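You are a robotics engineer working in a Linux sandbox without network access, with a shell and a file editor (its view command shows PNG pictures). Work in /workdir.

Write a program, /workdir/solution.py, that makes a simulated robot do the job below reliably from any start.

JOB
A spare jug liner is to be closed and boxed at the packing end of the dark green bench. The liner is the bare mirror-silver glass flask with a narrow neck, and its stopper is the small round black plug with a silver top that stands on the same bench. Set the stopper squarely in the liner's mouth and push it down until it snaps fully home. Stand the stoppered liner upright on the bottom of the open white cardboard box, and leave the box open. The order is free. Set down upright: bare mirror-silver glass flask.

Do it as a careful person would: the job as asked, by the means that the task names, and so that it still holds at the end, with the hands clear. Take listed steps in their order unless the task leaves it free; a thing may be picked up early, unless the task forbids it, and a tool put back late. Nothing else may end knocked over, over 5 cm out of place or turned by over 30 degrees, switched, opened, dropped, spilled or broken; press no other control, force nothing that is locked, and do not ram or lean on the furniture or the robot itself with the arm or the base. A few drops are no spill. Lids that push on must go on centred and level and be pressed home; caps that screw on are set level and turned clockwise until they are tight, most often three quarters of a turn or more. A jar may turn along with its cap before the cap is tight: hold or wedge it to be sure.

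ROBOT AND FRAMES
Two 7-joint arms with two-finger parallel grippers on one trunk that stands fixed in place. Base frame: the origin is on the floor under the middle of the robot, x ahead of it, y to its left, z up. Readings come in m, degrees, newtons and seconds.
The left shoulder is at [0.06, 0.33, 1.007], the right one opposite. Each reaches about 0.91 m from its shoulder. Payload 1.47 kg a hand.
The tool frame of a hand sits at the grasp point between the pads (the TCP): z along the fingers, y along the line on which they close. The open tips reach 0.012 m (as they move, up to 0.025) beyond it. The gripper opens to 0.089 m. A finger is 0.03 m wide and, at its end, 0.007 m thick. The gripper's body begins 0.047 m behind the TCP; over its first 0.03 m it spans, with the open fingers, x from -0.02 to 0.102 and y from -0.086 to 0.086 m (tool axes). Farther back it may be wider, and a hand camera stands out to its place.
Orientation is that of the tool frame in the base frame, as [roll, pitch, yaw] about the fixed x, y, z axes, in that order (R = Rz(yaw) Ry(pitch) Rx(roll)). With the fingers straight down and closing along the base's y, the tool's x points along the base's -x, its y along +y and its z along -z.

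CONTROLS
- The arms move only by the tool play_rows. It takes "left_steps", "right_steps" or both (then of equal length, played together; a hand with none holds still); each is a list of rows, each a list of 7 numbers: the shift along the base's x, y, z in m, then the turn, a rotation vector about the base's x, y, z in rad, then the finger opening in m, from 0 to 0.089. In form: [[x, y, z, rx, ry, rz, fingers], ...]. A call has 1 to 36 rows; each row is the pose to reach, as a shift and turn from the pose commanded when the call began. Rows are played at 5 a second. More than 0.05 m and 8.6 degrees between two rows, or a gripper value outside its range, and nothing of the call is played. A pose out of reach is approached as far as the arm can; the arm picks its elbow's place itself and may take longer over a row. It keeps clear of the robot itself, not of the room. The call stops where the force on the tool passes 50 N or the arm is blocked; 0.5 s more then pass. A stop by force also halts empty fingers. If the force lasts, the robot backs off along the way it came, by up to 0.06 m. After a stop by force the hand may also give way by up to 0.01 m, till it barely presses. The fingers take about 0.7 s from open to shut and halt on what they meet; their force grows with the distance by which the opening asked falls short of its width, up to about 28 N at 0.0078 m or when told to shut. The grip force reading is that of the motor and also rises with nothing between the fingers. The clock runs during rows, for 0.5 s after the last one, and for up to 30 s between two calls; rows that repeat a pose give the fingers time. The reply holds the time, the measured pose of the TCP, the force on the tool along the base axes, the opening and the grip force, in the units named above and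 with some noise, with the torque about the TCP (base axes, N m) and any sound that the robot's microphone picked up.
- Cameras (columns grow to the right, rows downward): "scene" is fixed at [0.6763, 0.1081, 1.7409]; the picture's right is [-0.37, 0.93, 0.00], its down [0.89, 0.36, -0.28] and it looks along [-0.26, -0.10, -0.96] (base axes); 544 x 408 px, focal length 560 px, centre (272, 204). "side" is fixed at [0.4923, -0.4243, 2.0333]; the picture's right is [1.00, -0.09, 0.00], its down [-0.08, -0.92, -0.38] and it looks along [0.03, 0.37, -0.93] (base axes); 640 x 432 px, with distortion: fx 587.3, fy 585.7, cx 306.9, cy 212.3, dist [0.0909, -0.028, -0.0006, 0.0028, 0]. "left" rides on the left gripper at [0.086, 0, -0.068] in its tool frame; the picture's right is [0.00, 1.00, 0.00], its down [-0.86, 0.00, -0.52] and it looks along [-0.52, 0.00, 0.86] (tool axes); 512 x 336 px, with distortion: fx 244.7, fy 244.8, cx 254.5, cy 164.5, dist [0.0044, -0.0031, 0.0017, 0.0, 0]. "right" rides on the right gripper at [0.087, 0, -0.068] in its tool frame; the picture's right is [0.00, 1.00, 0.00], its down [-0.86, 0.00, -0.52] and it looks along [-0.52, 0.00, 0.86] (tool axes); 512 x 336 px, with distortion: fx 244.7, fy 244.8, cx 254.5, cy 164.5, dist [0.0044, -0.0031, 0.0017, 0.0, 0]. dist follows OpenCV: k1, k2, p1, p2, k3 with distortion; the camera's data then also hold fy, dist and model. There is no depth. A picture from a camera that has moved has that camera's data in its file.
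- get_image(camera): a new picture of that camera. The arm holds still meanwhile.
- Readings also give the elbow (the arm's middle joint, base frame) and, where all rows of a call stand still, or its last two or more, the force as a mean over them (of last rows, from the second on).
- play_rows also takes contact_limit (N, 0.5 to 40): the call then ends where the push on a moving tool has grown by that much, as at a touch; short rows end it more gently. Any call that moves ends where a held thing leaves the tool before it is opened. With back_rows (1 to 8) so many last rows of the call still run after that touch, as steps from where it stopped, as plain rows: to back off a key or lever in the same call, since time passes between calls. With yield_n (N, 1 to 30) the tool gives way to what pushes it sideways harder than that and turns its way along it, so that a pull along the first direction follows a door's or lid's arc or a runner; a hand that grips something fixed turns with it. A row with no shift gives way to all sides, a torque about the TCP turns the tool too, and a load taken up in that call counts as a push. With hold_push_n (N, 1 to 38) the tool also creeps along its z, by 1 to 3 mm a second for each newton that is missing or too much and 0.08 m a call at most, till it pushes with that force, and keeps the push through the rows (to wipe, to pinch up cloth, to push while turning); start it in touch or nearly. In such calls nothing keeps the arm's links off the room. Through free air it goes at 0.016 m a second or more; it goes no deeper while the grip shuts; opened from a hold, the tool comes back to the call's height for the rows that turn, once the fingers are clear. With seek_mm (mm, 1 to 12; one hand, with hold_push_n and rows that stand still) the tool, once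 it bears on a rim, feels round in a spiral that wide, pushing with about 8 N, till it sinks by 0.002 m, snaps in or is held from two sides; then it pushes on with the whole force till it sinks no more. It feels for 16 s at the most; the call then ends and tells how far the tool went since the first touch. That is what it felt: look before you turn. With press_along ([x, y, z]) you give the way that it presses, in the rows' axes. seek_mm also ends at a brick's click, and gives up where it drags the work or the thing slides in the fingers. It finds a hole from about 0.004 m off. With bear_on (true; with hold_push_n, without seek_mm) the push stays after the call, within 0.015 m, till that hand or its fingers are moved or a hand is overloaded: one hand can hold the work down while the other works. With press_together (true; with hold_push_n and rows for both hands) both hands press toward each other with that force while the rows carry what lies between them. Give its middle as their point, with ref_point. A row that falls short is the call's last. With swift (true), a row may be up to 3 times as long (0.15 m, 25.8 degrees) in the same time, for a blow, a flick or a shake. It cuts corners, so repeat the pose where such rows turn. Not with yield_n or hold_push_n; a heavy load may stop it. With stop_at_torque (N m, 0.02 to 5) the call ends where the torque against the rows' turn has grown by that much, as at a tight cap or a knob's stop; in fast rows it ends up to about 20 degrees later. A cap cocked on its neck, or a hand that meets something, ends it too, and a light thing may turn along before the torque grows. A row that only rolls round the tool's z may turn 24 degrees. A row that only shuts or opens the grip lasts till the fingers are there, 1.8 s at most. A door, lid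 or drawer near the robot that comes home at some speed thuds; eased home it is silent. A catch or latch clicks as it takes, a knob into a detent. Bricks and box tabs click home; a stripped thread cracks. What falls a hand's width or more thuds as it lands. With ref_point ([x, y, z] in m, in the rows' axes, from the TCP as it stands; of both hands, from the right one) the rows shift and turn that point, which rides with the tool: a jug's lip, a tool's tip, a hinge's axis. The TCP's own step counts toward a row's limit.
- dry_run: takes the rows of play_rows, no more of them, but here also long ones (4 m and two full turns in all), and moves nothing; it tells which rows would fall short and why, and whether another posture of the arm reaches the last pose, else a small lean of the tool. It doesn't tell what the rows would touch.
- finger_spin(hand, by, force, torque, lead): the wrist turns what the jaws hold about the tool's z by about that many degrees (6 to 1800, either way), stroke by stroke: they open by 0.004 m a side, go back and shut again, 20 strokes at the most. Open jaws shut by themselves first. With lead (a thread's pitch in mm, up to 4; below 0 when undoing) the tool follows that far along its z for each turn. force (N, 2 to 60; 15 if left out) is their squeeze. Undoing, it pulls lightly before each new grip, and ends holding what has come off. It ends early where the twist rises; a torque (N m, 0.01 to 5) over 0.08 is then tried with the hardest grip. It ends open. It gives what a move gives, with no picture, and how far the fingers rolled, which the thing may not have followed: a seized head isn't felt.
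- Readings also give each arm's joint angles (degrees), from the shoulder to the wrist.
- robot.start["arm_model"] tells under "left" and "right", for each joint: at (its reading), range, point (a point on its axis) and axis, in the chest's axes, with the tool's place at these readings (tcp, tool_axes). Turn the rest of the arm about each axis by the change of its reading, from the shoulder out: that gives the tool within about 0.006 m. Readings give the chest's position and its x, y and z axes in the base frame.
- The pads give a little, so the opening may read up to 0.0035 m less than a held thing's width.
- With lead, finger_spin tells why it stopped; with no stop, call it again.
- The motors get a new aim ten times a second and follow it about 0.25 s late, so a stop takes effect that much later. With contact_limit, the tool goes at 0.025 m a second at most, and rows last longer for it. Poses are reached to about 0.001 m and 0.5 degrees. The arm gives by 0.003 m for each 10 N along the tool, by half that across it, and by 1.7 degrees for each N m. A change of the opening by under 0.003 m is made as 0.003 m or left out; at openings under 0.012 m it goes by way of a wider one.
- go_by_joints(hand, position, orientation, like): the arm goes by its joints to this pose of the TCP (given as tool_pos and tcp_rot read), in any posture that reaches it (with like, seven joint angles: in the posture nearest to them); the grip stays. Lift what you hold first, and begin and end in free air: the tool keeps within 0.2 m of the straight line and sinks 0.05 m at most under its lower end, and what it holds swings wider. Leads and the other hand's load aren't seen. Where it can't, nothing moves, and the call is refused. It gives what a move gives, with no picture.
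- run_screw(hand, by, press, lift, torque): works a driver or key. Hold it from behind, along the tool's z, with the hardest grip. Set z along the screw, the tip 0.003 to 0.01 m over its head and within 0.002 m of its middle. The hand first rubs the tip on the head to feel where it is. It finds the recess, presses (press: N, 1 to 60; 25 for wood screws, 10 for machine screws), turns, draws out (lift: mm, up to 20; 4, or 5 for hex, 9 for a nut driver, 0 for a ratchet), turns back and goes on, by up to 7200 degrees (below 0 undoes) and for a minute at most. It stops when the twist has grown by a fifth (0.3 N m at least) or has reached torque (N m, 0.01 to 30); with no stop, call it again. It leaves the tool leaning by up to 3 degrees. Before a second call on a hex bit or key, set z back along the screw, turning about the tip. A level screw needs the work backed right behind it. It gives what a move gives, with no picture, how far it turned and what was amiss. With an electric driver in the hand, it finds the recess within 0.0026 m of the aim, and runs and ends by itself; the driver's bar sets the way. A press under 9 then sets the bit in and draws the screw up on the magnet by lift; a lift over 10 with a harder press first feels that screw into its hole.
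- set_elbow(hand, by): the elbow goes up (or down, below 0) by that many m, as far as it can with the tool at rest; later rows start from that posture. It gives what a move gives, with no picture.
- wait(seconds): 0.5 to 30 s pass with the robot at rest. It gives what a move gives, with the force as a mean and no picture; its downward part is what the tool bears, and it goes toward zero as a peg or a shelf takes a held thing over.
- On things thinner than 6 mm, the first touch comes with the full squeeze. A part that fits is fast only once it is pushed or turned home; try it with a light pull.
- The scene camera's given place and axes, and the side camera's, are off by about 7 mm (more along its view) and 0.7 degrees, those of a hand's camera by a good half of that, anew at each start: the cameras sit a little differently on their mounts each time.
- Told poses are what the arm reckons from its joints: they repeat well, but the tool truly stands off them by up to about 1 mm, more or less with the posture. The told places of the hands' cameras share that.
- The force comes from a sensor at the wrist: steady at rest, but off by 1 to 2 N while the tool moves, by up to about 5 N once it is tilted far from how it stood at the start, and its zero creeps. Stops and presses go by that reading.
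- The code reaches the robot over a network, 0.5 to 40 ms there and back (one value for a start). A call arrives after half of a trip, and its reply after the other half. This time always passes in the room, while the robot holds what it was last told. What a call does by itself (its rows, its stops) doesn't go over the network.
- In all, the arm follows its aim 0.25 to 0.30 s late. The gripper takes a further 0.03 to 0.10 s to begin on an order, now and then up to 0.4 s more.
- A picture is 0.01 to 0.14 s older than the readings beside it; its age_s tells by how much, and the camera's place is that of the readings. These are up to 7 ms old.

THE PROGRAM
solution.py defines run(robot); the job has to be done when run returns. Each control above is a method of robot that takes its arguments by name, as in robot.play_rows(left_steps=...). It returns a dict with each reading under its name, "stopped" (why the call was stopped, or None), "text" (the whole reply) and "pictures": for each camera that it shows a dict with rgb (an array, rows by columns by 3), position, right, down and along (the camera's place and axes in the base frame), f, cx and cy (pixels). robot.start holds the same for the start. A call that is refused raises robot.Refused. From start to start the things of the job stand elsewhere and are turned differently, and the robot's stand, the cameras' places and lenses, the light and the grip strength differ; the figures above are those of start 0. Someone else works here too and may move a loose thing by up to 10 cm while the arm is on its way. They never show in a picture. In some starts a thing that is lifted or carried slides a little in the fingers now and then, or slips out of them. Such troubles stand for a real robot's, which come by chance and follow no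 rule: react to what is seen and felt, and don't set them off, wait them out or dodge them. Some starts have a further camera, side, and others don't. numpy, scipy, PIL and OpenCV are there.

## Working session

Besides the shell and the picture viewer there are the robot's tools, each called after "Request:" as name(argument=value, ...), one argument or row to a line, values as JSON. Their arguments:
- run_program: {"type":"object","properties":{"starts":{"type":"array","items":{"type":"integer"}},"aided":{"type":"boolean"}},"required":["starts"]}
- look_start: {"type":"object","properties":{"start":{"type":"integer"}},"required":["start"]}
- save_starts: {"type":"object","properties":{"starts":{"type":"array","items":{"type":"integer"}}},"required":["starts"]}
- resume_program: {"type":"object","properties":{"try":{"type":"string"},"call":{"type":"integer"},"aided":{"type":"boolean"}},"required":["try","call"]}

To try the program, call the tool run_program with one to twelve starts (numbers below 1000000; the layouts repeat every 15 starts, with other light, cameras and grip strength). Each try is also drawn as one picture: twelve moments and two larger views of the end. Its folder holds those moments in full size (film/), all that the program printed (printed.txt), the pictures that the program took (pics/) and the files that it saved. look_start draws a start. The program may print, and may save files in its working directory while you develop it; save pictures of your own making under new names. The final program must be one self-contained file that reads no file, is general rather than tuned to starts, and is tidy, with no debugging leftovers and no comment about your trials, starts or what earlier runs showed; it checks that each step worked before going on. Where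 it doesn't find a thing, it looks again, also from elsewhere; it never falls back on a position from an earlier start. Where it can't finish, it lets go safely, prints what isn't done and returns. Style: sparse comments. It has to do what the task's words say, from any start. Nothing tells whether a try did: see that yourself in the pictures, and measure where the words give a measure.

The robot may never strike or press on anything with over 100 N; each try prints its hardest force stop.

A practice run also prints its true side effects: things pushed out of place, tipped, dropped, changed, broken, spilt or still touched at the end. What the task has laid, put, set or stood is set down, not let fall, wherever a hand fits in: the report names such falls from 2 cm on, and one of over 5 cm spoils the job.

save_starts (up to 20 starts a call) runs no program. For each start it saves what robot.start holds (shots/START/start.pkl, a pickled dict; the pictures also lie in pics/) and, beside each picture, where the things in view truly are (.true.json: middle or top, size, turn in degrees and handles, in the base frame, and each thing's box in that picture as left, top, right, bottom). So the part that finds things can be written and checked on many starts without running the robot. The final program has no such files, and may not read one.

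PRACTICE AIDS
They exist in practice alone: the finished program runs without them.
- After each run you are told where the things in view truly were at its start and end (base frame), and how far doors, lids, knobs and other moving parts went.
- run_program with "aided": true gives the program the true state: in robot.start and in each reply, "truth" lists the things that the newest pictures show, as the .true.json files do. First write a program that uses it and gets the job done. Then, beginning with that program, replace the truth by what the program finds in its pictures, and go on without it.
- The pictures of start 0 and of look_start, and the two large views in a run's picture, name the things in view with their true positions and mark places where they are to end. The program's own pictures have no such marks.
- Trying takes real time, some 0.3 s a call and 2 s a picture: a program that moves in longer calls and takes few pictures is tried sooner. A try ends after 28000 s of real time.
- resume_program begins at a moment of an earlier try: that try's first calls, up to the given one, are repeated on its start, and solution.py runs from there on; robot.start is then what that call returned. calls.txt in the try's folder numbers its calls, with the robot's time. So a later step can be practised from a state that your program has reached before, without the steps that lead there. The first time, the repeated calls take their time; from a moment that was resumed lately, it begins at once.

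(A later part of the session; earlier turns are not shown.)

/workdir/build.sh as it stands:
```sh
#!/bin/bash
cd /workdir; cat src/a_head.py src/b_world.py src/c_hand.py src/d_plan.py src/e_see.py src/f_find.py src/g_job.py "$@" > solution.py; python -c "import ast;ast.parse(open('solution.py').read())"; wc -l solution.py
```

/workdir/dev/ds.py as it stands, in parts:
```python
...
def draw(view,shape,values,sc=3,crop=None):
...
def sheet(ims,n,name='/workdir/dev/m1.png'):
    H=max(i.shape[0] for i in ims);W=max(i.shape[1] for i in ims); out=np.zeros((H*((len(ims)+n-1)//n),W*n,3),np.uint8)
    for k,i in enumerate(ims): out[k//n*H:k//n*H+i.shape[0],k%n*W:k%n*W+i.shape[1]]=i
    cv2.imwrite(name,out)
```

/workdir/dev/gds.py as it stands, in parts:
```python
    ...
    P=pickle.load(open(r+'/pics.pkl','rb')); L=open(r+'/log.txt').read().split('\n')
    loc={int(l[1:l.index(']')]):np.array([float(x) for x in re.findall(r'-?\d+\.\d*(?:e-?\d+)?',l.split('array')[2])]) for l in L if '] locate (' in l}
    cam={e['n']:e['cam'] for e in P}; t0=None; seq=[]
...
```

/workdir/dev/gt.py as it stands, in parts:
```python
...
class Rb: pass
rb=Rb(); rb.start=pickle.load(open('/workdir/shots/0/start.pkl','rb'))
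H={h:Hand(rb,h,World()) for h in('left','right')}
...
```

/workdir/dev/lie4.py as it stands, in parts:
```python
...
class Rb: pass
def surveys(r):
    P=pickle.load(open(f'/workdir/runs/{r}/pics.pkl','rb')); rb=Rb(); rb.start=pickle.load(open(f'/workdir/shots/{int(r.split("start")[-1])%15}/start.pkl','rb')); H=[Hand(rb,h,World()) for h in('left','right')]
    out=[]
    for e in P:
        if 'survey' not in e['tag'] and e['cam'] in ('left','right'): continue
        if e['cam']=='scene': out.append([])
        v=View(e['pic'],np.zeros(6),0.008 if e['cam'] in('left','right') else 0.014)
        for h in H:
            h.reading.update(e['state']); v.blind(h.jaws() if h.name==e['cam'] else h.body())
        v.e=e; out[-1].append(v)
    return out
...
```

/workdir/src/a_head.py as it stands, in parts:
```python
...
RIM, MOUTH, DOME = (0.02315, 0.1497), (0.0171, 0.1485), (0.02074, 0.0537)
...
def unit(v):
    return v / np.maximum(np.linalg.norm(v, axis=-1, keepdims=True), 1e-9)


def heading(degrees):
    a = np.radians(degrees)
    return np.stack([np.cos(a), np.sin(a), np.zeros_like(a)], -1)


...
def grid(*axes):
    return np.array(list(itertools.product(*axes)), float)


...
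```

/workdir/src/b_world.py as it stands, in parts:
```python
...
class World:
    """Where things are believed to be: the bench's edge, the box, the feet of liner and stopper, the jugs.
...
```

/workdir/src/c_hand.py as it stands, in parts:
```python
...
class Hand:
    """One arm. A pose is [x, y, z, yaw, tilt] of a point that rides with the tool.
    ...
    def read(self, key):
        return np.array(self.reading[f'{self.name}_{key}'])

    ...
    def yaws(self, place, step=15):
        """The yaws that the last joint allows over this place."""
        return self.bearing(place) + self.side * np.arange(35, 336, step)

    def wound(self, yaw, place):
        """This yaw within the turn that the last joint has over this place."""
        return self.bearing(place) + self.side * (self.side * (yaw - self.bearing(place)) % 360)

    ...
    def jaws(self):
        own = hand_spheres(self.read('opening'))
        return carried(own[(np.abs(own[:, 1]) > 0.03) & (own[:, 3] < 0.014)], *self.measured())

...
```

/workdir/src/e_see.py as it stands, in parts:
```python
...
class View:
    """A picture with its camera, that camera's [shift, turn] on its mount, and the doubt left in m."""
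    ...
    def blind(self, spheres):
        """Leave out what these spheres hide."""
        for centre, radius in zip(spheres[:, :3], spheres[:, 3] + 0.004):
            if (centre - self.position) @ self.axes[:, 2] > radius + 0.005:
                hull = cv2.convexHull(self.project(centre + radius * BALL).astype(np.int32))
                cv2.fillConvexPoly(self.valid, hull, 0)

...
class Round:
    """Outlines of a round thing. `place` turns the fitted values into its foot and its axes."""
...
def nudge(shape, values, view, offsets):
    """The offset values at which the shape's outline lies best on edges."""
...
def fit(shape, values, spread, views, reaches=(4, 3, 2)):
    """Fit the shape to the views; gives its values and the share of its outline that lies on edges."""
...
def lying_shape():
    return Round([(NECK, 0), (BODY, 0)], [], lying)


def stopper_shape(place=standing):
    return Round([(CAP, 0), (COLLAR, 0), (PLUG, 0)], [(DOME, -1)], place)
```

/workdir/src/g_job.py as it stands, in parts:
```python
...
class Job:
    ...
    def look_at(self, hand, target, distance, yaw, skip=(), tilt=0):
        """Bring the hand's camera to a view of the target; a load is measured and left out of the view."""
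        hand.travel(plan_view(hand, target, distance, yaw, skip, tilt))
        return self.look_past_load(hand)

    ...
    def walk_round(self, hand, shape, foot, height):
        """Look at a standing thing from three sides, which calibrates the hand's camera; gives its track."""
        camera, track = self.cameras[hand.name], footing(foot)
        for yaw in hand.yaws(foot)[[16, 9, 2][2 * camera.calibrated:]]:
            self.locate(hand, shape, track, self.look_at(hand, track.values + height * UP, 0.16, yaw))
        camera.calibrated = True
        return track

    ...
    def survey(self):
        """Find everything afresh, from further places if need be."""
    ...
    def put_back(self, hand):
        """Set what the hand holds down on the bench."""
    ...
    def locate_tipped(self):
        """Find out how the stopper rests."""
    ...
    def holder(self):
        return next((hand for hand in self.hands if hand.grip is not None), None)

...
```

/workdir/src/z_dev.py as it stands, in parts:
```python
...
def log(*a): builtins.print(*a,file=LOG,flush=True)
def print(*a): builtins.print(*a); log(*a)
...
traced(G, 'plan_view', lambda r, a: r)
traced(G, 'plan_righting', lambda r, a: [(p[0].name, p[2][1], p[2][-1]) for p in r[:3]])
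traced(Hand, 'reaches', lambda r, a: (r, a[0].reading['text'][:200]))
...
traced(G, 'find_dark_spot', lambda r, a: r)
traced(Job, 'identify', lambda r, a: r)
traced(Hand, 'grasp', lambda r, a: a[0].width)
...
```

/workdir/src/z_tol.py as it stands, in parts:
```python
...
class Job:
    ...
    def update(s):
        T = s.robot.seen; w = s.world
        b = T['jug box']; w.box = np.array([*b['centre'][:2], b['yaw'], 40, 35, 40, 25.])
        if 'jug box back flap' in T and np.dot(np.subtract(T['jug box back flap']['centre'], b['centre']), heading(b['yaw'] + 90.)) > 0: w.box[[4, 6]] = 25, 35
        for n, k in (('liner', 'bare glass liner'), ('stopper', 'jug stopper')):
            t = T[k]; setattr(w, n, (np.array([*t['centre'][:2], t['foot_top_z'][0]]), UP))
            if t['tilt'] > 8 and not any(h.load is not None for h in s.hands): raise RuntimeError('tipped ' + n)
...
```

Request:
resume_program(
  try="036_start59",
  call=97,
  aided=true,
)

```text
start 59: the program ran to its end; ended at 210 s after 23 calls; force stops 0; side effects: liner tipped; liner is still touched; picture: runs/050_start59/film.png
truly, at the start (base frame, m): bare glass liner middle [0.601, 0.069, 0.825], turned -100.0 degrees; gift box top [0.689, -0.237, 0.753], turned 180.0 degrees; jug box right flap middle [0.572, -0.237, 0.993], turned to 40.0 degrees (shut -90.0, open 40.0); jug box front flap middle [0.689, -0.143, 0.998], turned to 35.0 degrees (shut -90.0, open 35.0); jug box back flap middle [0.688, -0.326, 1.002], turned to 25.0 degrees (shut -90.0, open 35.0); jug stopper middle [0.6, 0.19, 0.777], turned -90.0 degrees; jug box middle [0.689, -0.237, 0.859], turned 180.0 degrees
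truly, at the end (base frame, m): bare glass liner middle [0.607, 0.037, 0.9], turned -34.0 degrees; gift box top [0.689, -0.237, 0.753], turned 180.0 degrees; jug stopper middle [0.6, 0.189, 0.777], turned 150.0 degrees; leak test card middle [0.73, 0.15, 0.75], turned -93.0 degrees; marker pen middle [0.77, -0.01, 0.759], turned -80.0 degrees; silicone seal ring middle [0.748, 0.331, 0.922], turned -127.0 degrees; vacuum jug middle [0.743, 0.316, 0.852], turned 70.0 degrees; vacuum jug's liner middle [0.748, 0.331, 0.844], turned -127.0 degrees; jug box front flap middle [0.689, -0.143, 0.998], turned to 35.0 degrees (shut -90.0, open 35.0); jug base middle [0.748, 0.331, 0.759], turned 70.0 degrees; jug box right flap middle [0.572, -0.237, 0.993], turned to 40.0 degrees (shut -90.0, open 40.0); jug box middle [0.689, -0.237, 0.859], turned 180.0 degrees; packing paper middle [0.664, 0.44, 0.75], its own corners [[0.514, 0.62, 0.75], [0.514, 0.26, 0.75], [0.814, 0.26, 0.75], [0.814, 0.62, 0.75]], 100% lying open; vacuum jug middle [0.708, 0.465, 0.852], turned 125.0 degrees; silicone seal ring middle [0.699, 0.478, 0.923], turned 50.0 degrees; vacuum jug's liner middle [0.699, 0.478, 0.845], turned 50.0 degrees
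truly, parts that move: jug box right flap turns from -90 (shut) to 40 (open) degrees: 40 at the start, 40 to 40 on the way, 40 at the end; jug box front flap turns from -90 (shut) to 35 (open) degrees: 35 at the start, 35 to 35 on the way, 35 at the end; jug box back flap turns from -90 (shut) to 35 (open) degrees: 25 at the start, 25 to 25 on the way, 25 at the end; jug box left flap turns from -90 (shut) to 40 (open) degrees: 40 at the start, 40 to 40 on the way, 40 at the end
```

```bash
cd /workdir; cp old/final_a.py solution.py; for r in runs/048* runs/049* runs/050*; do echo $r; cat $r/log.txt; done
```

```text
runs/048_start85
z 0.8086 F -3.19 op 0.0464 g 28.0 0.805 rise 0
z 0.8186 F -3.48 op 0.0464 g 27.5 0.816 rise 0
z 0.8283 F -2.92 op 0.0464 g 28.1 0.825 rise 0
z 0.8391 F -1.36 op 0.0464 g 28.6 0.801 rise 7
z 0.8488 F -2.48 op 0.0464 g 28.0 0.804 rise 12
z 0.8586 F -2.16 op 0.0464 g 27.5 0.807 rise 18
z 0.8687 F -2.64 op 0.0464 g 27.6 0.81 rise 24
z 0.8791 F -2.5 op 0.0464 g 27.7 0.813 rise 31
z 0.8886 F -3.31 op 0.0464 g 27.8 0.816 rise 38
z 0.8989 F -3.06 op 0.0464 g 27.8 0.819 rise 46
z 0.9085 F -3.16 op 0.0464 g 27.4 0.822 rise 57
runs/049_start57
z 0.8238 F -2.3 op 0.0463 g 27.9 0.806 rise 0
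z 0.8334 F -2.49 op 0.0463 g 27.6 0.816 rise 0
z 0.8439 F -2.4 op 0.0463 g 28.4 0.826 rise 0
z 0.8534 F -2.34 op 0.0463 g 28.3 0.836 rise 0
z 0.8637 F -2.32 op 0.0463 g 28.1 0.846 rise 0
z 0.8737 F -2.5 op 0.0463 g 27.8 0.856 rise 0
z 0.8842 F -2.49 op 0.0463 g 28.4 0.866 rise 0
z 0.8935 F -2.45 op 0.0463 g 27.7 0.876 rise 0
z 0.9036 F -2.19 op 0.0463 g 28.0 0.886 rise 0
z 0.9138 F -2.19 op 0.0463 g 27.8 0.896 rise 0
z 0.9238 F -2.55 op 0.0463 g 27.8 0.906 rise 0
runs/050_start59
z 0.8216 F -1.84 op 0.0464 g 27.6 0.8 rise 5
z 0.8320 F -2.28 op 0.0464 g 27.1 0.81 rise 5
z 0.8420 F -2.43 op 0.0464 g 27.6 0.82 rise 5
z 0.8522 F -2.34 op 0.0464 g 27.5 0.831 rise 5
z 0.8620 F -2.36 op 0.0464 g 26.9 0.84 rise 5
z 0.8720 F -2.25 op 0.0464 g 28.0 0.851 rise 5
z 0.8818 F -2.15 op 0.0464 g 27.6 0.86 rise 5
z 0.8915 F -2.29 op 0.0464 g 27.2 0.87 rise 5
z 0.9016 F -2.2 op 0.0464 g 27.0 0.88 rise 5
z 0.9118 F -2.07 op 0.0464 g 27.2 0.89 rise 5
z 0.9218 F -2.21 op 0.0464 g 27.5 0.9 rise 5
```

```bash
cd /workdir/dev; cat > lf.py <<'EOF'
from lie4 import *
import re,os
SWINGS = grid(np.arange(-7, 8) * 0.002, np.arange(-7, 8) * 0.002, [0], np.arange(-9, 10, 3))
ims=[]
for r in sorted(glob.glob('/workdir/runs/0[2-5]*')):
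    if not os.path.exists(r+'/pics.pkl') or not os.path.exists(r+'/log.txt'): continue
    L=open(r+'/log.txt').read().split('\n')
    if not any('plan_righting' in l for l in L): continue
    P=pickle.load(open(r+'/pics.pkl','rb'))
    loc={int(l[1:l.index(']')]):np.array([float(x) for x in re.findall(r'-?\d+\.\d*(?:e-?\d+)?',l.split('array')[2])]) for l in L if '] locate (' in l}
    cam={e['n']:e['cam'] for e in P}
    for e in P:
        if e['cam'] not in('left','right') or not('fallen' in e['tag'] or 'identify' in e['tag']): continue
        T=e['truth']['bare glass liner']
        if T['tilt']<80: continue
        ns=[n for n in loc if cam.get(n)==e['cam']]
        rb=Rb(); rb.start=pickle.load(open('/workdir/shots/0/start.pkl','rb')); h=Hand(rb,e['cam'],World()); h.reading.update(e['state'])
        hd=[float(l.split()[-1].strip('])')) for l in L if l.startswith(f"[{e['n']}] identify") and len(l.split('[')[2].split())==4]
        if not hd: continue
        true=np.append(np.array(T['centre'])+0.0755*heading(hd[0]),hd[0]); out=[]
        for m in [np.zeros(6)]+([loc[max(ns)]] if ns else []):
            v=View(e['pic'],m,0.008); v.blind(h.jaws()); sh=lying_shape()
            val,s=fit(sh,nudge(sh,true,v,SWINGS),[0.01,0.01,0.001,6],[v],(6,4,3,2)); d=(val-true)[:3]*1000
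            out.append((round(d@heading(hd[0]),1),round(d@heading(hd[0]+90),1),round(float(s),2)))
        print(r[-11:],e['n'],e['cam'],[tuple(map(float,o)) for o in out],m*1000); ims.append(draw(v,sh,val,2,460))
sheet(ims[-6:],3)
EOF
python lf.py
```

```text
033_start57 18 left [(-0.4, 1.2, 0.65)] [0. 0. 0. 0. 0. 0.]
034_start57 18 left [(-0.5, 1.1, 0.72), (1.2, -0.1, 0.76)] [-0.1 -0.7 -2.7  0.4  1.5  1.8]
036_start59 19 left [(-3.5, -6.7, 0.62), (3.2, -9.2, 0.6)] [  4.   -0.1 -11.    0.8   3.9   0. ]
042_start85 59 left [(-0.2, -3.1, 0.69), (6.0, 2.6, 0.62)] [ 0.3 -1.7  4.6  2.  -1.1 -3. ]
042_start85 99 left [(1.1, -11.5, 0.69), (1.5, 1.5, 0.67)] [ 0.3 -1.7  4.6  2.  -1.1 -3. ]
```

View /workdir/dev/m1.png

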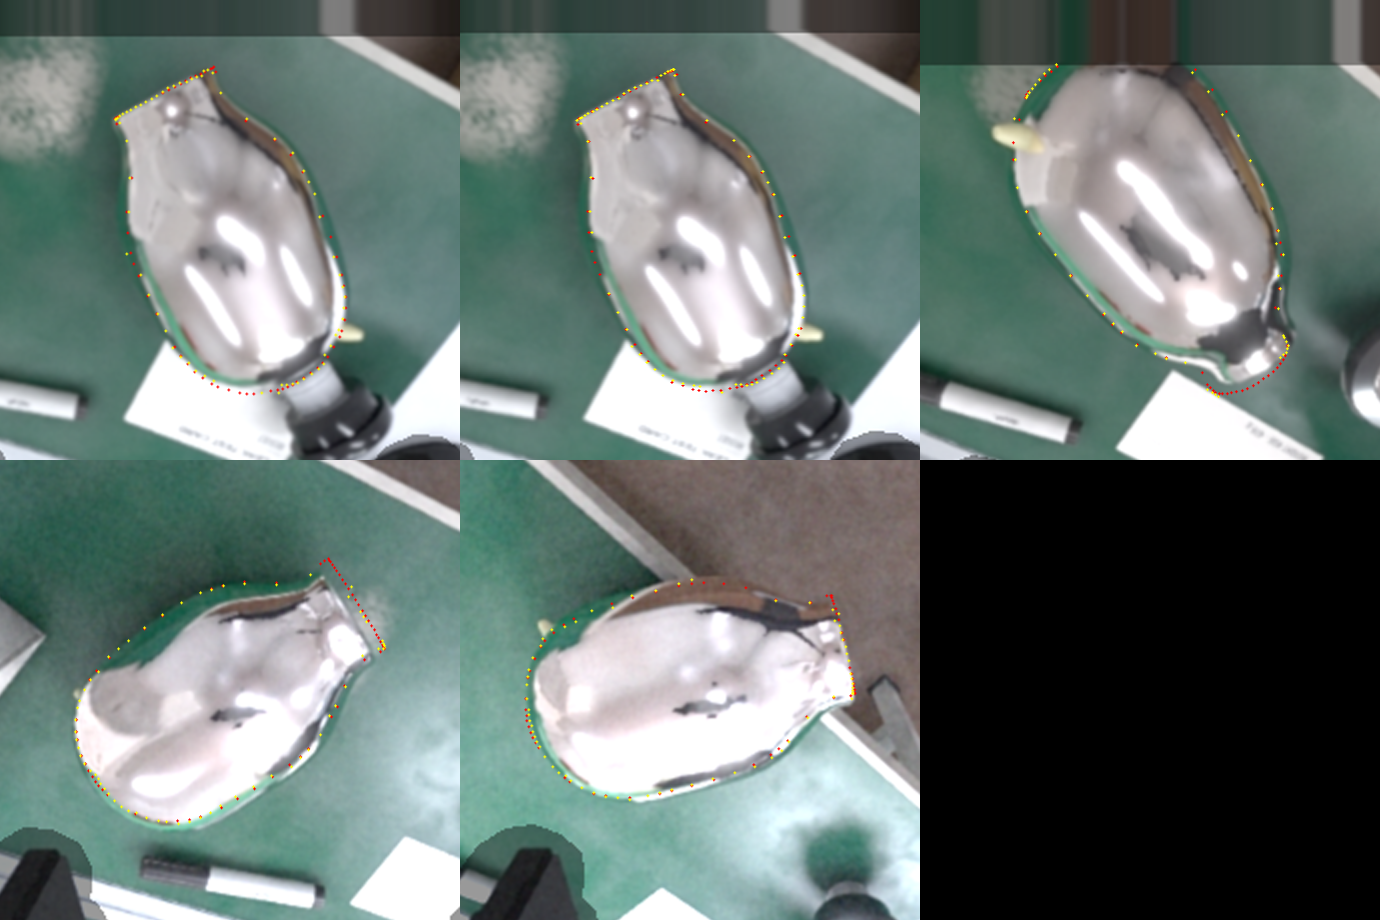

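```bash
cd /workdir; cat > src/z_views.py <<'EOF'

def collect(self):
    self.survey(); w=self.world; m=w.fallen; log('FALLEN',m)
    if m is None: return
    hand=max(self.hands,key=lambda h:h.side*m[1])
    if self.holder(): self.put_back(self.holder())
    if w.stopper is None and w.tipped is not None: self.locate_tipped()
    if w.stopper is not None: self.walk_round(hand,stopper_shape(),w.stopper,0.05)
    log('MOUNT',hand.name,self.cameras[hand.name].mount.tolist())
    def lying_view(t,d,y,tilt):
        try: self.look_at(hand,t,d,y,tilt=tilt)
        except Setback as s: log('no view',s)
    for y in hand.yaws(m)[[2,8,14]]: lying_view(m[:3]-0.04*heading(m[3]),0.24,y,0)
    for dy,tilt,d in ((0,15,0.18),(0,30,0.18),(-50,15,0.18),(50,15,0.18),(0,0,0.16)): lying_view(m[:3],d,hand.wound(m[3]+180+dy,m),tilt)
Job.work=collect
EOF
./build.sh src/z_dev.py src/z_views.py; grep -n "ODD" runs/027_start36/log.txt | cut -c1-120 | head -3; grep -n "Setback" runs/027_start36/log.txt | head -2;  sed -n 24,34p runs/027_start36/calls.txt | tr '\n' '|'; sed -n 70,80p runs/042_start85/calls.txt | tr '\n' '|'
```

```text
1677 solution.py
15:ODD 22 40.9 bare glass liner [0.6, 0.027, 0.825] [0.575, 0.019, 0.799] tilt 101 yaw -144.0 -113.0 L [0.4647, 0.1777, 
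18:ODD 24 42.0 bare glass liner [0.574, 0.018, 0.799] [0.565, 0.024, 0.796] tilt 90 yaw -114.0 -116.0 L [0.5989, 0.0254,
17:Setback: a thing is not where it was seen before.
35:Setback: the left hand has no clear way.
24 42.0 s wait|25 45.0 s play_rows|26 46.1 s wait|27 49.5 s play_rows|28 52.8 s play_rows|29 52.8 s get_image|30 52.9 s get_image|31 55.5 s play_rows|32 55.6 s get_image|33 57.7 s play_rows|34 57.8 s get_image|70 137.0 s play_rows|71 138.8 s play_rows|72 140.9 s play_rows|73 142.5 s play_rows|74 143.8 s set_elbow|75 147.5 s play_rows|76 151.1 s play_rows|77 154.9 s play_rows|78 154.9 s get_image|79 156.1 s wait|80 159.0 s play_rows|
```

Request:
resume_program(
  try="042_start85",
  call=56,
  aided=true,
)

```text
start 85: the program ran to its end; ended at 202 s after 48 calls; force stops 0; side effects: liner tipped; picture: runs/051_start85/film.png
truly, at the start (base frame, m): bare glass liner middle [0.592, 0.069, 0.825], turned -108.0 degrees; gift box top [0.702, -0.226, 0.753], turned -22.0 degrees; jug box left flap middle [0.594, -0.183, 0.993], turned to 40.0 degrees (shut -90.0, open 40.0); jug stopper middle [0.6, 0.24, 0.777], turned -90.0 degrees; jug box front flap middle [0.668, -0.314, 0.998], turned to 35.0 degrees (shut -90.0, open 35.0); jug box back flap middle [0.735, -0.144, 1.002], turned to 25.0 degrees (shut -90.0, open 35.0); silicone seal ring middle [0.748, 0.381, 0.922], turned -127.0 degrees; vacuum jug middle [0.743, 0.366, 0.852], turned 70.0 degrees; jug box middle [0.702, -0.226, 0.859], turned -22.0 degrees
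truly, at the end (base frame, m): bare glass liner middle [0.619, -0.021, 0.796], turned -120.0 degrees; gift box top [0.702, -0.226, 0.753], turned -22.0 degrees; jug box left flap middle [0.594, -0.183, 0.993], turned to 40.0 degrees (shut -90.0, open 40.0); jug box front flap middle [0.668, -0.314, 0.998], turned to 35.0 degrees (shut -90.0, open 35.0)
truly, parts that move: jug box left flap turns from -90 (shut) to 40 (open) degrees: 40 at the start, 40 to 40 on the way, 40 at the end; jug box front flap turns from -90 (shut) to 35 (open) degrees: 35 at the start, 35 to 35 on the way, 35 at the end; jug box back flap turns from -90 (shut) to 35 (open) degrees: 25 at the start, 25 to 25 on the way, 25 at the end; jug box right flap turns from -90 (shut) to 40 (open) degrees: 40 at the start, 40 to 40 on the way, 40 at the end
Not done: the liner is not stoppered and not standing in the box.
```

Request:
resume_program(
  try="031_start59",
  call=72,
  aided=true,
)

```text
start 59: the program ran to its end; ended at 229 s after 45 calls; force stops 0; side effects: liner tipped; picture: runs/052_start59/film.png
truly, at the start (base frame, m): bare glass liner middle [0.601, 0.069, 0.825], turned -100.0 degrees; gift box top [0.689, -0.237, 0.753], turned 180.0 degrees; jug box right flap middle [0.572, -0.237, 0.993], turned to 40.0 degrees (shut -90.0, open 40.0); jug box front flap middle [0.689, -0.143, 0.998], turned to 35.0 degrees (shut -90.0, open 35.0); jug box back flap middle [0.688, -0.326, 1.002], turned to 25.0 degrees (shut -90.0, open 35.0); jug stopper middle [0.6, 0.19, 0.777], turned -90.0 degrees; jug box middle [0.689, -0.237, 0.859], turned 180.0 degrees
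truly, at the end (base frame, m): bare glass liner middle [0.602, 0.043, 0.796], turned -24.0 degrees; gift box top [0.689, -0.237, 0.753], turned 180.0 degrees; jug box right flap middle [0.572, -0.237, 0.993], turned to 40.0 degrees (shut -90.0, open 40.0); jug box back flap middle [0.688, -0.326, 1.002], turned to 25.0 degrees (shut -90.0, open 35.0); jug box front flap middle [0.689, -0.143, 0.998], turned to 35.0 degrees (shut -90.0, open 35.0)
truly, parts that move: jug box right flap turns from -90 (shut) to 40 (open) degrees: 40 at the start, 40 to 40 on the way, 40 at the end; jug box front flap turns from -90 (shut) to 35 (open) degrees: 35 at the start, 35 to 35 on the way, 35 at the end; jug box back flap turns from -90 (shut) to 35 (open) degrees: 25 at the start, 25 to 25 on the way, 25 at the end; jug box left flap turns from -90 (shut) to 40 (open) degrees: 40 at the start, 40 to 40 on the way, 40 at the end
Not done: the liner is not stoppered and not standing in the box.
```

Request:
resume_program(
  try="027_start40",
  call=27,
  aided=true,
)

```text
start 40: the program ran to its end; ended at 131 s after 44 calls; force stops 0; side effects: liner tipped; picture: runs/053_start40/film.png
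truly, at the start (base frame, m): bare glass liner middle [0.592, 0.069, 0.825], turned -108.0 degrees; gift box top [0.702, -0.226, 0.753], turned -22.0 degrees; jug box left flap middle [0.594, -0.183, 0.993], turned to 40.0 degrees (shut -90.0, open 40.0); jug box back flap middle [0.735, -0.144, 1.002], turned to 25.0 degrees (shut -90.0, open 35.0); jug box front flap middle [0.668, -0.314, 0.998], turned to 35.0 degrees (shut -90.0, open 35.0); jug box middle [0.702, -0.226, 0.859], turned -22.0 degrees; jug stopper middle [0.6, 0.24, 0.777], turned -90.0 degrees; jug box right flap middle [0.811, -0.269, 0.993], turned to 40.0 degrees (shut -90.0, open 40.0); silicone seal ring middle [0.748, 0.381, 0.922], turned -127.0 degrees; vacuum jug middle [0.743, 0.366, 0.852], turned 70.0 degrees; vacuum jug's liner middle [0.748, 0.381, 0.844], turned -127.0 degrees; leak test card middle [0.73, 0.2, 0.75], turned -93.0 degrees
truly, at the end (base frame, m): bare glass liner middle [0.692, 0.154, 0.796], turned -88.0 degrees; gift box top [0.702, -0.226, 0.753], turned -22.0 degrees; jug box left flap middle [0.594, -0.183, 0.993], turned to 40.0 degrees (shut -90.0, open 40.0); jug box front flap middle [0.668, -0.314, 0.998], turned to 35.0 degrees (shut -90.0, open 35.0)
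truly, parts that move: jug box left flap turns from -90 (shut) to 40 (open) degrees: 40 at the start, 40 to 40 on the way, 40 at the end; jug box back flap turns from -90 (shut) to 35 (open) degrees: 25 at the start, 25 to 25 on the way, 25 at the end; jug box front flap turns from -90 (shut) to 35 (open) degrees: 35 at the start, 35 to 35 on the way, 35 at the end; jug box right flap turns from -90 (shut) to 40 (open) degrees: 40 at the start, 40 to 40 on the way, 40 at the end
Not done: the liner is not stoppered and not standing in the box.
```

Request:
resume_program(
  try="031_start57",
  call=28,
  aided=true,
)

```text
start 57: the program ran to its end; ended at 140 s after 39 calls; force stops 2, the hardest at 56 N; side effects: liner tipped; stopper tipped; picture: runs/054_start57/film.png
truly, at the start (base frame, m): bare glass liner middle [0.564, 0.005, 0.825], turned 118.0 degrees; gift box top [0.617, -0.202, 0.753], turned 161.0 degrees; jug box right flap middle [0.507, -0.165, 0.993], turned to 40.0 degrees (shut -90.0, open 40.0); jug box back flap middle [0.588, -0.286, 1.002], turned to 25.0 degrees (shut -90.0, open 35.0); jug box front flap middle [0.647, -0.113, 0.998], turned to 35.0 degrees (shut -90.0, open 35.0); jug box middle [0.617, -0.202, 0.859], turned 161.0 degrees; jug box left flap middle [0.727, -0.24, 0.993], turned to 40.0 degrees (shut -90.0, open 40.0); jug stopper middle [0.6, 0.14, 0.777], turned -90.0 degrees
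truly, at the end (base frame, m): bare glass liner middle [0.606, 0.039, 0.796], turned 139.0 degrees; gift box top [0.617, -0.202, 0.753], turned 161.0 degrees; silicone seal ring middle [0.75, 0.284, 0.922], turned -127.0 degrees; vacuum jug middle [0.745, 0.268, 0.852], turned 71.0 degrees; jug stopper middle [0.681, 0.146, 0.779], turned 20.0 degrees; vacuum jug's liner middle [0.75, 0.284, 0.844], turned -127.0 degrees; leak test card middle [0.73, 0.1, 0.75], turned -93.0 degrees; jug box front flap middle [0.647, -0.113, 0.998], turned to 35.0 degrees (shut -90.0, open 35.0); jug base middle [0.75, 0.284, 0.758], turned 70.0 degrees; silicone seal ring middle [0.697, 0.43, 0.922], turned 51.0 degrees; jug box right flap middle [0.507, -0.165, 0.993], turned to 40.0 degrees (shut -90.0, open 40.0); vacuum jug middle [0.706, 0.417, 0.852], turned 126.0 degrees; jug box back flap middle [0.588, -0.286, 1.002], turned to 25.0 degrees (shut -90.0, open 35.0); vacuum jug's liner middle [0.697, 0.43, 0.844], turned 51.0 degrees; silicone seal ring middle [0.935, 0.32, 0.925], turned 172.0 degrees; marker pen middle [0.77, -0.06, 0.759], turned -80.0 degrees
truly, parts that move: jug box right flap turns from -90 (shut) to 40 (open) degrees: 40 at the start, 40 to 40 on the way, 40 at the end; jug box back flap turns from -90 (shut) to 35 (open) degrees: 25 at the start, 25 to 25 on the way, 25 at the end; jug box front flap turns from -90 (shut) to 35 (open) degrees: 35 at the start, 35 to 35 on the way, 35 at the end; jug box left flap turns from -90 (shut) to 40 (open) degrees: 40 at the start, 40 to 40 on the way, 40 at the end
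While clearing up: the robot refused a move: row 1 steps farther than a row can; nothing moved.
Not done: the liner is not stoppered and not standing in the box.
```

Request:
resume_program(
  try="041_start85",
  call=107,
  aided=true,
)

```text
start 85: the program ran to its end; ended at 286 s after 43 calls; force stops 0; side effects: liner tipped; marker was pushed out of place; picture: runs/055_start85/film.png
truly, at the start (base frame, m): bare glass liner middle [0.592, 0.069, 0.825], turned -108.0 degrees; gift box top [0.702, -0.226, 0.753], turned -22.0 degrees; jug box left flap middle [0.594, -0.183, 0.993], turned to 40.0 degrees (shut -90.0, open 40.0); jug stopper middle [0.6, 0.24, 0.777], turned -90.0 degrees; jug box front flap middle [0.668, -0.314, 0.998], turned to 35.0 degrees (shut -90.0, open 35.0); jug box back flap middle [0.735, -0.144, 1.002], turned to 25.0 degrees (shut -90.0, open 35.0); silicone seal ring middle [0.748, 0.381, 0.922], turned -127.0 degrees; vacuum jug middle [0.743, 0.366, 0.852], turned 70.0 degrees; jug box middle [0.702, -0.226, 0.859], turned -22.0 degrees
truly, at the end (base frame, m): bare glass liner middle [0.709, 0.011, 0.796], turned -127.0 degrees; gift box top [0.702, -0.226, 0.753], turned -22.0 degrees; jug box left flap middle [0.594, -0.183, 0.993], turned to 40.0 degrees (shut -90.0, open 40.0); jug box front flap middle [0.668, -0.314, 0.998], turned to 35.0 degrees (shut -90.0, open 35.0)
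truly, parts that move: jug box left flap turns from -90 (shut) to 40 (open) degrees: 40 at the start, 40 to 40 on the way, 40 at the end; jug box front flap turns from -90 (shut) to 35 (open) degrees: 35 at the start, 35 to 35 on the way, 35 at the end; jug box back flap turns from -90 (shut) to 35 (open) degrees: 25 at the start, 25 to 25 on the way, 25 at the end; jug box right flap turns from -90 (shut) to 40 (open) degrees: 40 at the start, 40 to 40 on the way, 40 at the end
Not done: the liner is not stoppered and not standing in the box.
```

```bash
cd /workdir; grep -v "search\|fit (" runs/054_start57/log.txt | cut -c1-220; tail -14 runs/054_start57/calls.txt | tr '\n' '|'; grep -h "no view\|FALLEN\|MOUNT" runs/05[1-5]_*/log.txt | cut -c1-150
```

```text
[5] plan_view [ 0.5628  0.2271  1.1551 34.096   0.    ]
[7] plan_view [ 0.4584  0.0637  1.1551 12.6662  0.    ]
[10] plan_view [ 0.4756 -0.0001  1.1551 -6.8881  0.    ]
[12] plan_view [  0.5156  -0.1889   1.1551 -29.2998   0.    ]
[15] find_edge 0.508
[15] find_jugs 7234
[15] find_dark_spot [0.692 0.16  0.78 ]
FALLEN [  0.564  -0.02    0.796 230.   ]
[15] plan_view [ 0.6615  0.1344  0.8985 39.9383  0.    ]
[17] identify [ 0.6904  0.1614  0.7855 60.4133 27.1316]
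MOUNT right [0.0, 0.0, 0.0, 0.0, 0.0, 0.0]
[17] plan_view [  0.5868   0.0133   0.9505 -42.2687   0.    ]
[19] plan_view [   0.6154    0.0514    0.927  -122.2687    0.    ]
no view the right hand was stopped on its way (None)
[20] plan_view [   0.563     0.0349    0.9628 -222.2687    0.    ]
   call 21 93.7 play_rows None stopped in row 2 (right hand): the force on the tool passed its limit at 56 N (the readings are from after the
no view the right hand was stopped on its way (stopped in row 2 (right hand): the force on the tool passed its limit at 56 N (the readings are from after the stop) (hand on the other arm); the commanded pose is now the m
[21] plan_view [   0.588     0.0163    0.8867 -303.4185  -15.    ]
no view the right hand was stopped on its way (None)
[22] plan_view [   0.588     0.0163    0.8867 -303.4185  -15.    ]
   call 23 101.5 play_rows None stopped in row 7 (right hand): the force on the tool passed its limit at 53 N (the readings are from after the
no view the right hand was stopped on its way (stopped in row 7 (right hand): the force on the tool passed its limit at 53 N (the readings are from after the stop) (hand on the other arm); the commanded pose is now the m
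[23] plan_view [  0.557   -0.017    0.8963 -23.4185  15.    ]
[27] plan_view [   0.5305    0.047     0.8878 -243.4185  -15.    ]
[30] plan_view [   0.593     0.024     0.8845 -303.4185    0.    ]
While clearing up: the robot refused a move: row 1 steps farther than a row can; nothing moved.
Not done: the liner is not stoppered and not standing in the box.
cpu 14.080118519
53 106.3 s play_rows|54 110.1 s play_rows|55 110.1 s get_image|56 114.2 s play_rows|57 118.1 s play_rows|58 118.1 s get_image|59 121.9 s play_rows|60 122.0 s get_image|61 123.1 s wait|62 125.3 s play_rows|63 126.4 s wait|64 131.4 s play_rows|65 135.7 s play_rows|66 139.8 s play_rows|FALLEN [  0.552   0.016   0.796 150.   ]
MOUNT left [0.00016064686649814612, -0.0017910996385573116, 0.004200668420899024, 0.0006840701489524495, 6.407350353256293e-05, 6.734130358297002e-05]
FALLEN [ 0.64   0.112  0.796 70.   ]
MOUNT left [0.003976240188579942, -0.0003204421776564781, -0.011940113996758994, -0.00028511401008185863, 0.004040006794762217, 0.0005880789424036179]
FALLEN [ 0.772  0.164  0.796 10.   ]
MOUNT left [0.0005847703978593863, 0.00047197909525225755, -0.004161586699134969, -0.0012276431949257416, 0.00036819119498179365, -0.00042017327009109
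FALLEN [  0.564  -0.02    0.796 230.   ]
MOUNT right [0.0, 0.0, 0.0, 0.0, 0.0, 0.0]
no view the right hand was stopped on its way (None)
no view the right hand was stopped on its way (stopped in row 2 (right hand): the force on the tool passed its limit at 56 N (the readings are from af
no view the right hand was stopped on its way (None)
no view the right hand was stopped on its way (stopped in row 7 (right hand): the force on the tool passed its limit at 53 N (the readings are from af
FALLEN [  0.772  -0.036   0.796 320.   ]
MOUNT right [0.0016269056262748502, 0.003472397617769768, -0.000375179413824674, -0.0030191302643684283, 0.0011705546580865324, 0.00033804489439704196
```

View /workdir/runs/054_start57/film.png

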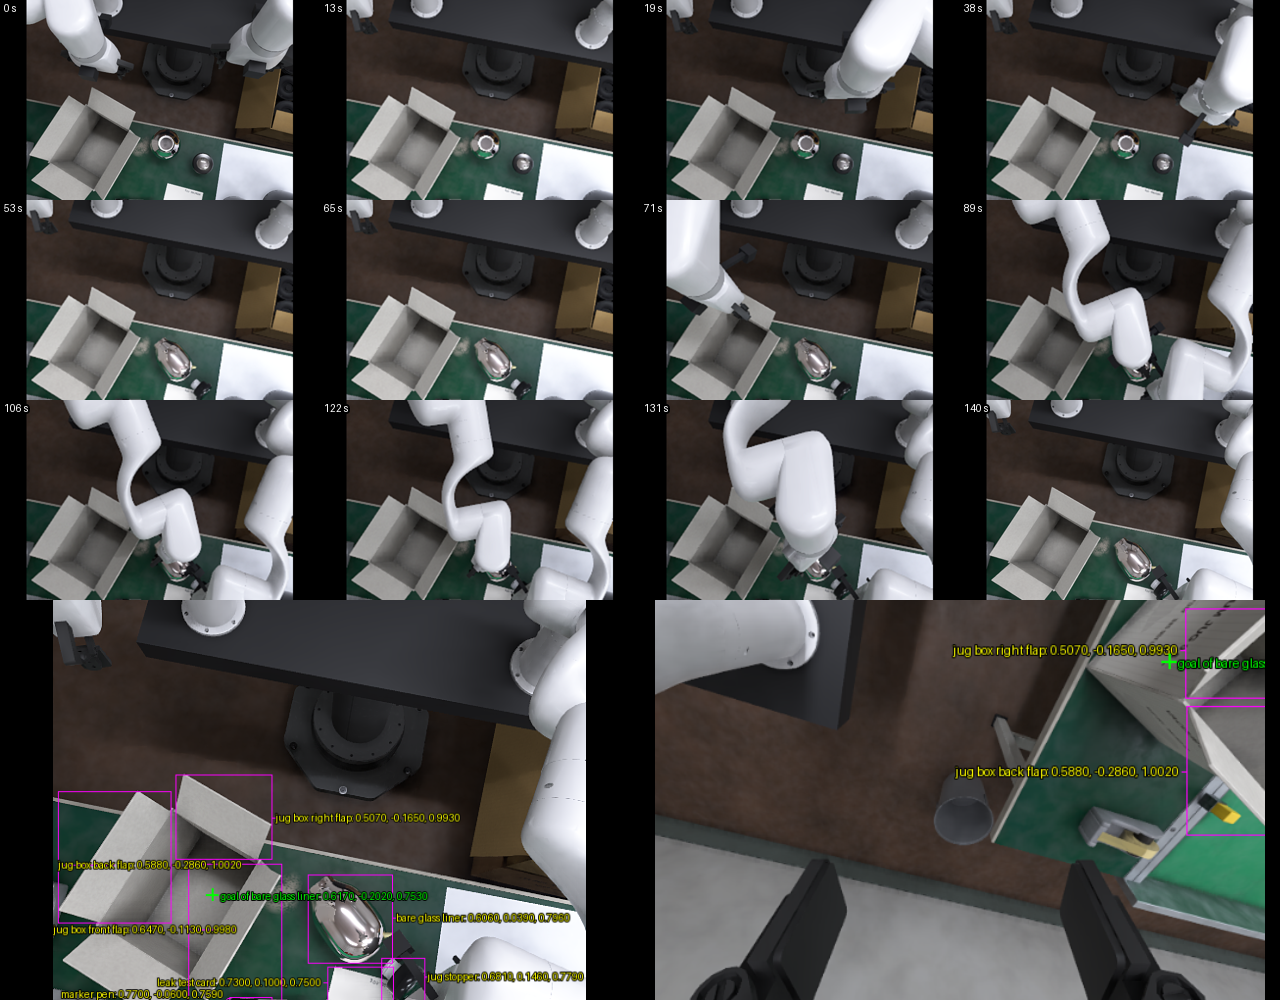

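```bash
cd /workdir/dev; cat > lf2.py <<'EOF'
from lie4 import *
import re,os
SWINGS = grid(np.arange(-7, 8) * 0.002, np.arange(-7, 8) * 0.002, [0], np.arange(-9, 10, 3))
NEARBY = grid(np.arange(-12, 13) * 0.0015, np.arange(-12, 13) * 0.0015, [0])
HEAD={'051':149.3,'052':66,'053':7.3,'054':228.3,'055':None}
rb=Rb(); rb.start=pickle.load(open('/workdir/shots/0/start.pkl','rb'))
def cases():
  for r in sorted(glob.glob('/workdir/runs/05[1-5]*')):
    L=open(r+'/log.txt').read().split('\n'); P=pickle.load(open(r+'/pics.pkl','rb'))
    m=np.array(eval([l for l in L if l.startswith('MOUNT')][0].split(' ',2)[2]))
    f=np.array([float(x) for x in [l for l in L if l.startswith('FALLEN')][0].split('[')[1].strip(']').split()])
    V=[]
    for e in P:
        if 'lying_view' not in e['tag'] and not e['tag'].startswith('run/collect'): 
            if 'lying' not in e['tag']: continue
        h=Hand(rb,e['cam'],World()); h.reading.update(e['state']); v=View(e['pic'],m.copy(),0.008); v.blind(h.jaws()); V.append(v); T=e['truth']['bare glass liner']
    yield r.split('/')[-1],f,np.array(T['centre']),V
def lip_shape(): return Round([([RIM], -1)], [(MOUTH, 1)], lying)
if __name__=='__main__':
  ims=[]
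  for r,f,c,V in cases():
    print(r,f,len(V)); sh=lying_shape()
    for v in V:
        val,s=fit(sh,nudge(sh,f,v,SWINGS),[0.01,0.01,0.001,6],[v],(6,4,3,2))
        v2,s2=fit(lip_shape(),nudge(lip_shape(),f,v,NEARBY),[0.01,0.01,0.0005,4],[v])
        def err(val):
            d=(val[:3]-c-0.0755*heading(val[3]))*1000; return f'along {1000*np.linalg.norm((val[:3]-c)[:2])-75.5:5.1f} dir {np.degrees(np.arctan2(*(val[:3]-c)[1::-1]))%360:6.1f} head {val[3]:6.1f}'
        print(f'  cos {unit(v.position-f[:3])@heading(f[3]):5.2f} d {np.linalg.norm(v.position-f[:3]):.2f} | body',err(val),f'{s:.2f} | lip',err(v2),f'{s2:.2f}')
        ims.append(draw(v,lip_shape(),v2,2,190))
    ims+= [ims[-1]*0]*(8-len(V))
  sheet(ims,8)
EOF
python lf2.py
```

```text
Traceback (most recent call last):
  File "/workdir/dev/lf2.py", line 21, in <module>
    for r,f,c,V in cases():
                   ~~~~~^^
  File "/workdir/dev/lf2.py", line 16, in cases
    h=Hand(rb,e['cam'],World()); h.reading.update(e['state']); v=View(e['pic'],m.copy(),0.008); v.blind(h.jaws()); V.append(v); T=e['truth']['bare glass liner']
  File "src", line 230, in __init__
KeyError: 'scene'
```

View /workdir/dev/m1.png

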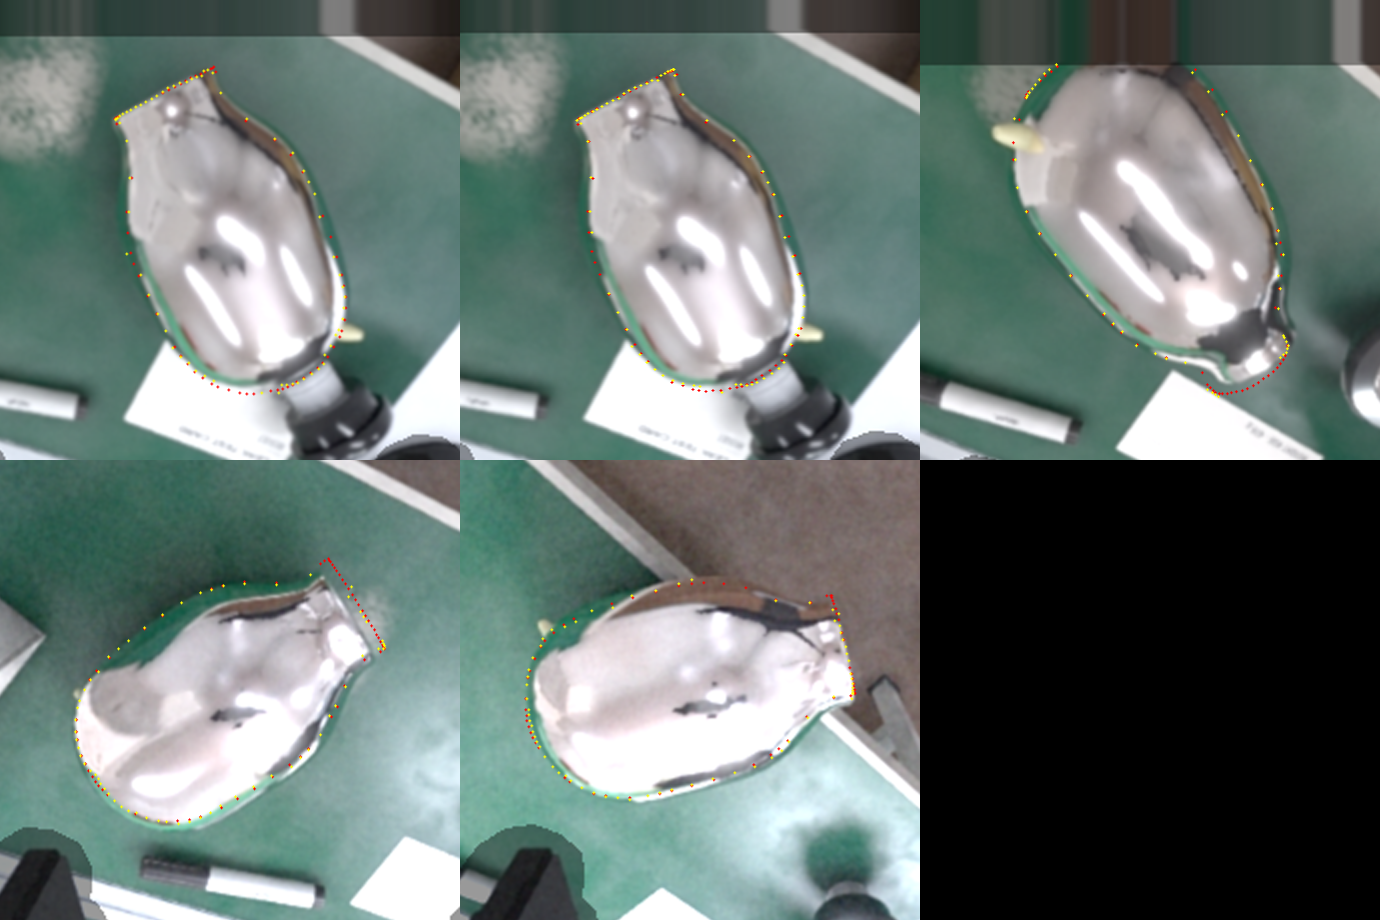

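```bash
cd /workdir/dev; python - <<'EOF'
s=open('lf2.py').read()
s=s.replace("""        if 'lying_view' not in e['tag'] and not e['tag'].startswith('run/collect'): 
            if 'lying' not in e['tag']: continue
""","""        if 'lying_view' not in e['tag']: continue
""")
open('lf2.py','w').write(s)
EOF
python lf2.py
```

```text
051_start85 [  0.552   0.016   0.796 150.   ] 8
  cos -0.05 d 0.24 | body along   6.0 dir  150.9 head  149.5 0.56 | lip along  -8.3 dir  155.1 head  151.0 0.35
  cos -0.34 d 0.25 | body along   0.6 dir  151.8 head  150.8 0.77 | lip along   0.6 dir  150.6 head  148.2 0.55
  cos -0.27 d 0.25 | body along   6.1 dir  161.8 head  155.8 0.61 | lip along   1.5 dir  154.4 head  150.8 0.54
  cos  0.51 d 0.18 | body along  -8.4 dir  146.1 head  146.3 0.59 | lip along  -2.8 dir  148.8 head  149.0 0.49
  cos  0.67 d 0.18 | body along  -1.6 dir  154.7 head  152.6 0.60 | lip along  -4.5 dir  147.9 head  152.0 0.45
  cos  0.41 d 0.18 | body along  -0.4 dir  149.2 head  147.2 0.67 | lip along  -2.0 dir  152.7 head  147.6 0.50
  cos  0.37 d 0.18 | body along  -0.9 dir  141.1 head  143.6 0.55 | lip along  -1.6 dir  145.1 head  150.8 0.49
  cos  0.32 d 0.20 | body along   0.7 dir  148.7 head  147.0 0.69 | lip along  -1.7 dir  150.7 head  149.0 0.51
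052_start59 [ 0.64   0.112  0.796 70.   ] 8
  cos -0.49 d 0.25 | body along  -0.0 dir   65.2 head   64.2 0.77 | lip along  -0.4 dir   65.5 head   68.1 0.47
  cos -0.34 d 0.24 | body along   0.6 dir   66.9 head   67.2 0.58 | lip along   0.4 dir   67.3 head   68.1 0.60
  cos  0.20 d 0.22 | body along  -1.6 dir   67.6 head   64.3 0.61 | lip along  -1.0 dir   65.0 head   69.0 0.49
  cos  0.38 d 0.17 | body along  -1.7 dir   67.8 head   66.7 0.68 | lip along  -1.1 dir   66.5 head   70.3 0.53
  cos  0.38 d 0.17 | body along  -1.8 dir   66.4 head   66.0 0.67 | lip along  -1.1 dir   66.4 head   69.8 0.53
  cos  0.34 d 0.17 | body along   0.5 dir   65.9 head   64.5 0.68 | lip along  -1.5 dir   66.0 head   69.6 0.50
  cos  0.43 d 0.18 | body along  -0.5 dir   66.8 head   69.0 0.62 | lip along  -2.9 dir   64.6 head   69.0 0.54
  cos  0.38 d 0.15 | body along  -1.2 dir   71.3 head   69.8 0.70 | lip along  -0.9 dir   66.2 head   69.6 0.47
053_start40 [ 0.772  0.164  0.796 10.   ] 8
  cos -0.49 d 0.26 | body along  12.2 dir   10.0 head    1.2 0.48 | lip along  -3.5 dir  357.2 head    9.7 0.34
  cos -0.03 d 0.24 | body along   8.6 dir    1.4 head    0.7 0.58 | lip along   6.7 dir   10.2 head   10.7 0.28
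  cos  0.02 d 0.23 | body along   7.7 dir    9.0 head    7.2 0.67 | lip along   8.9 dir   12.1 head    7.9 0.34
  cos  0.21 d 0.18 | body along   1.0 dir    1.4 head    1.2 0.83 | lip along   3.8 dir    6.5 head    8.6 0.38
  cos  0.21 d 0.18 | body along   0.8 dir    1.6 head    1.1 0.86 | lip along   3.8 dir    6.7 head    8.5 0.36
  cos  0.14 d 0.18 | body along  -0.0 dir    1.8 head    0.7 0.51 | lip along  -7.9 dir  359.1 head   10.7 0.31
  cos  0.21 d 0.18 | body along   0.7 dir    2.0 head    2.3 0.65 | lip along  -1.7 dir    7.1 head    7.9 0.38
  cos  0.21 d 0.16 | body along   0.5 dir    2.1 head    1.6 0.73 | lip along  -2.2 dir    7.6 head    8.5 0.36
054_start57 [  0.564  -0.02    0.796 230.   ] 4
  cos -0.18 d 0.24 | body along   4.3 dir  232.7 head  227.6 0.69 | lip along   4.7 dir  238.2 head  232.1 0.38
  cos  0.18 d 0.18 | body along   1.3 dir  232.2 head  224.0 0.60 | lip along   2.5 dir  237.2 head  228.9 0.44
  cos -0.01 d 0.18 | body along  -1.3 dir  224.3 head  227.5 0.62 | lip along  -1.5 dir  227.4 head  228.8 0.44
  cos  0.22 d 0.16 | body along  -3.7 dir  223.7 head  224.3 0.61 | lip along  -2.9 dir  230.5 head  228.7 0.31
055_start85 [  0.772  -0.036   0.796 320.   ] 8
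  cos -0.74 d 0.27 | body along   3.2 dir  322.7 head  326.1 0.78 | lip along -15.0 dir  325.3 head  320.7 0.31
  cos -0.09 d 0.30 | body along   1.6 dir  324.4 head  323.2 0.78 | lip along   1.1 dir  322.2 head  322.2 0.52
  cos -0.21 d 0.25 | body along   2.8 dir  324.5 head  322.5 0.74 | lip along   2.2 dir  323.1 head  323.0 0.51
  cos  0.12 d 0.18 | body along   0.3 dir  324.1 head  322.6 0.57 | lip along  -1.0 dir  322.0 head  319.7 0.29
  cos  0.11 d 0.18 | body along   0.2 dir  322.1 head  321.4 0.62 | lip along  -0.6 dir  322.4 head  320.9 0.41
  cos  0.11 d 0.18 | body along   0.1 dir  322.0 head  321.4 0.61 | lip along  -0.6 dir  322.2 head  320.7 0.41
  cos  0.11 d 0.18 | body along   0.2 dir  324.0 head  322.5 0.54 | lip along  -0.2 dir  322.8 head  320.0 0.41
  cos  0.11 d 0.20 | body along   0.6 dir  324.2 head  321.7 0.62 | lip along  -0.2 dir  322.3 head  319.5 0.39
```

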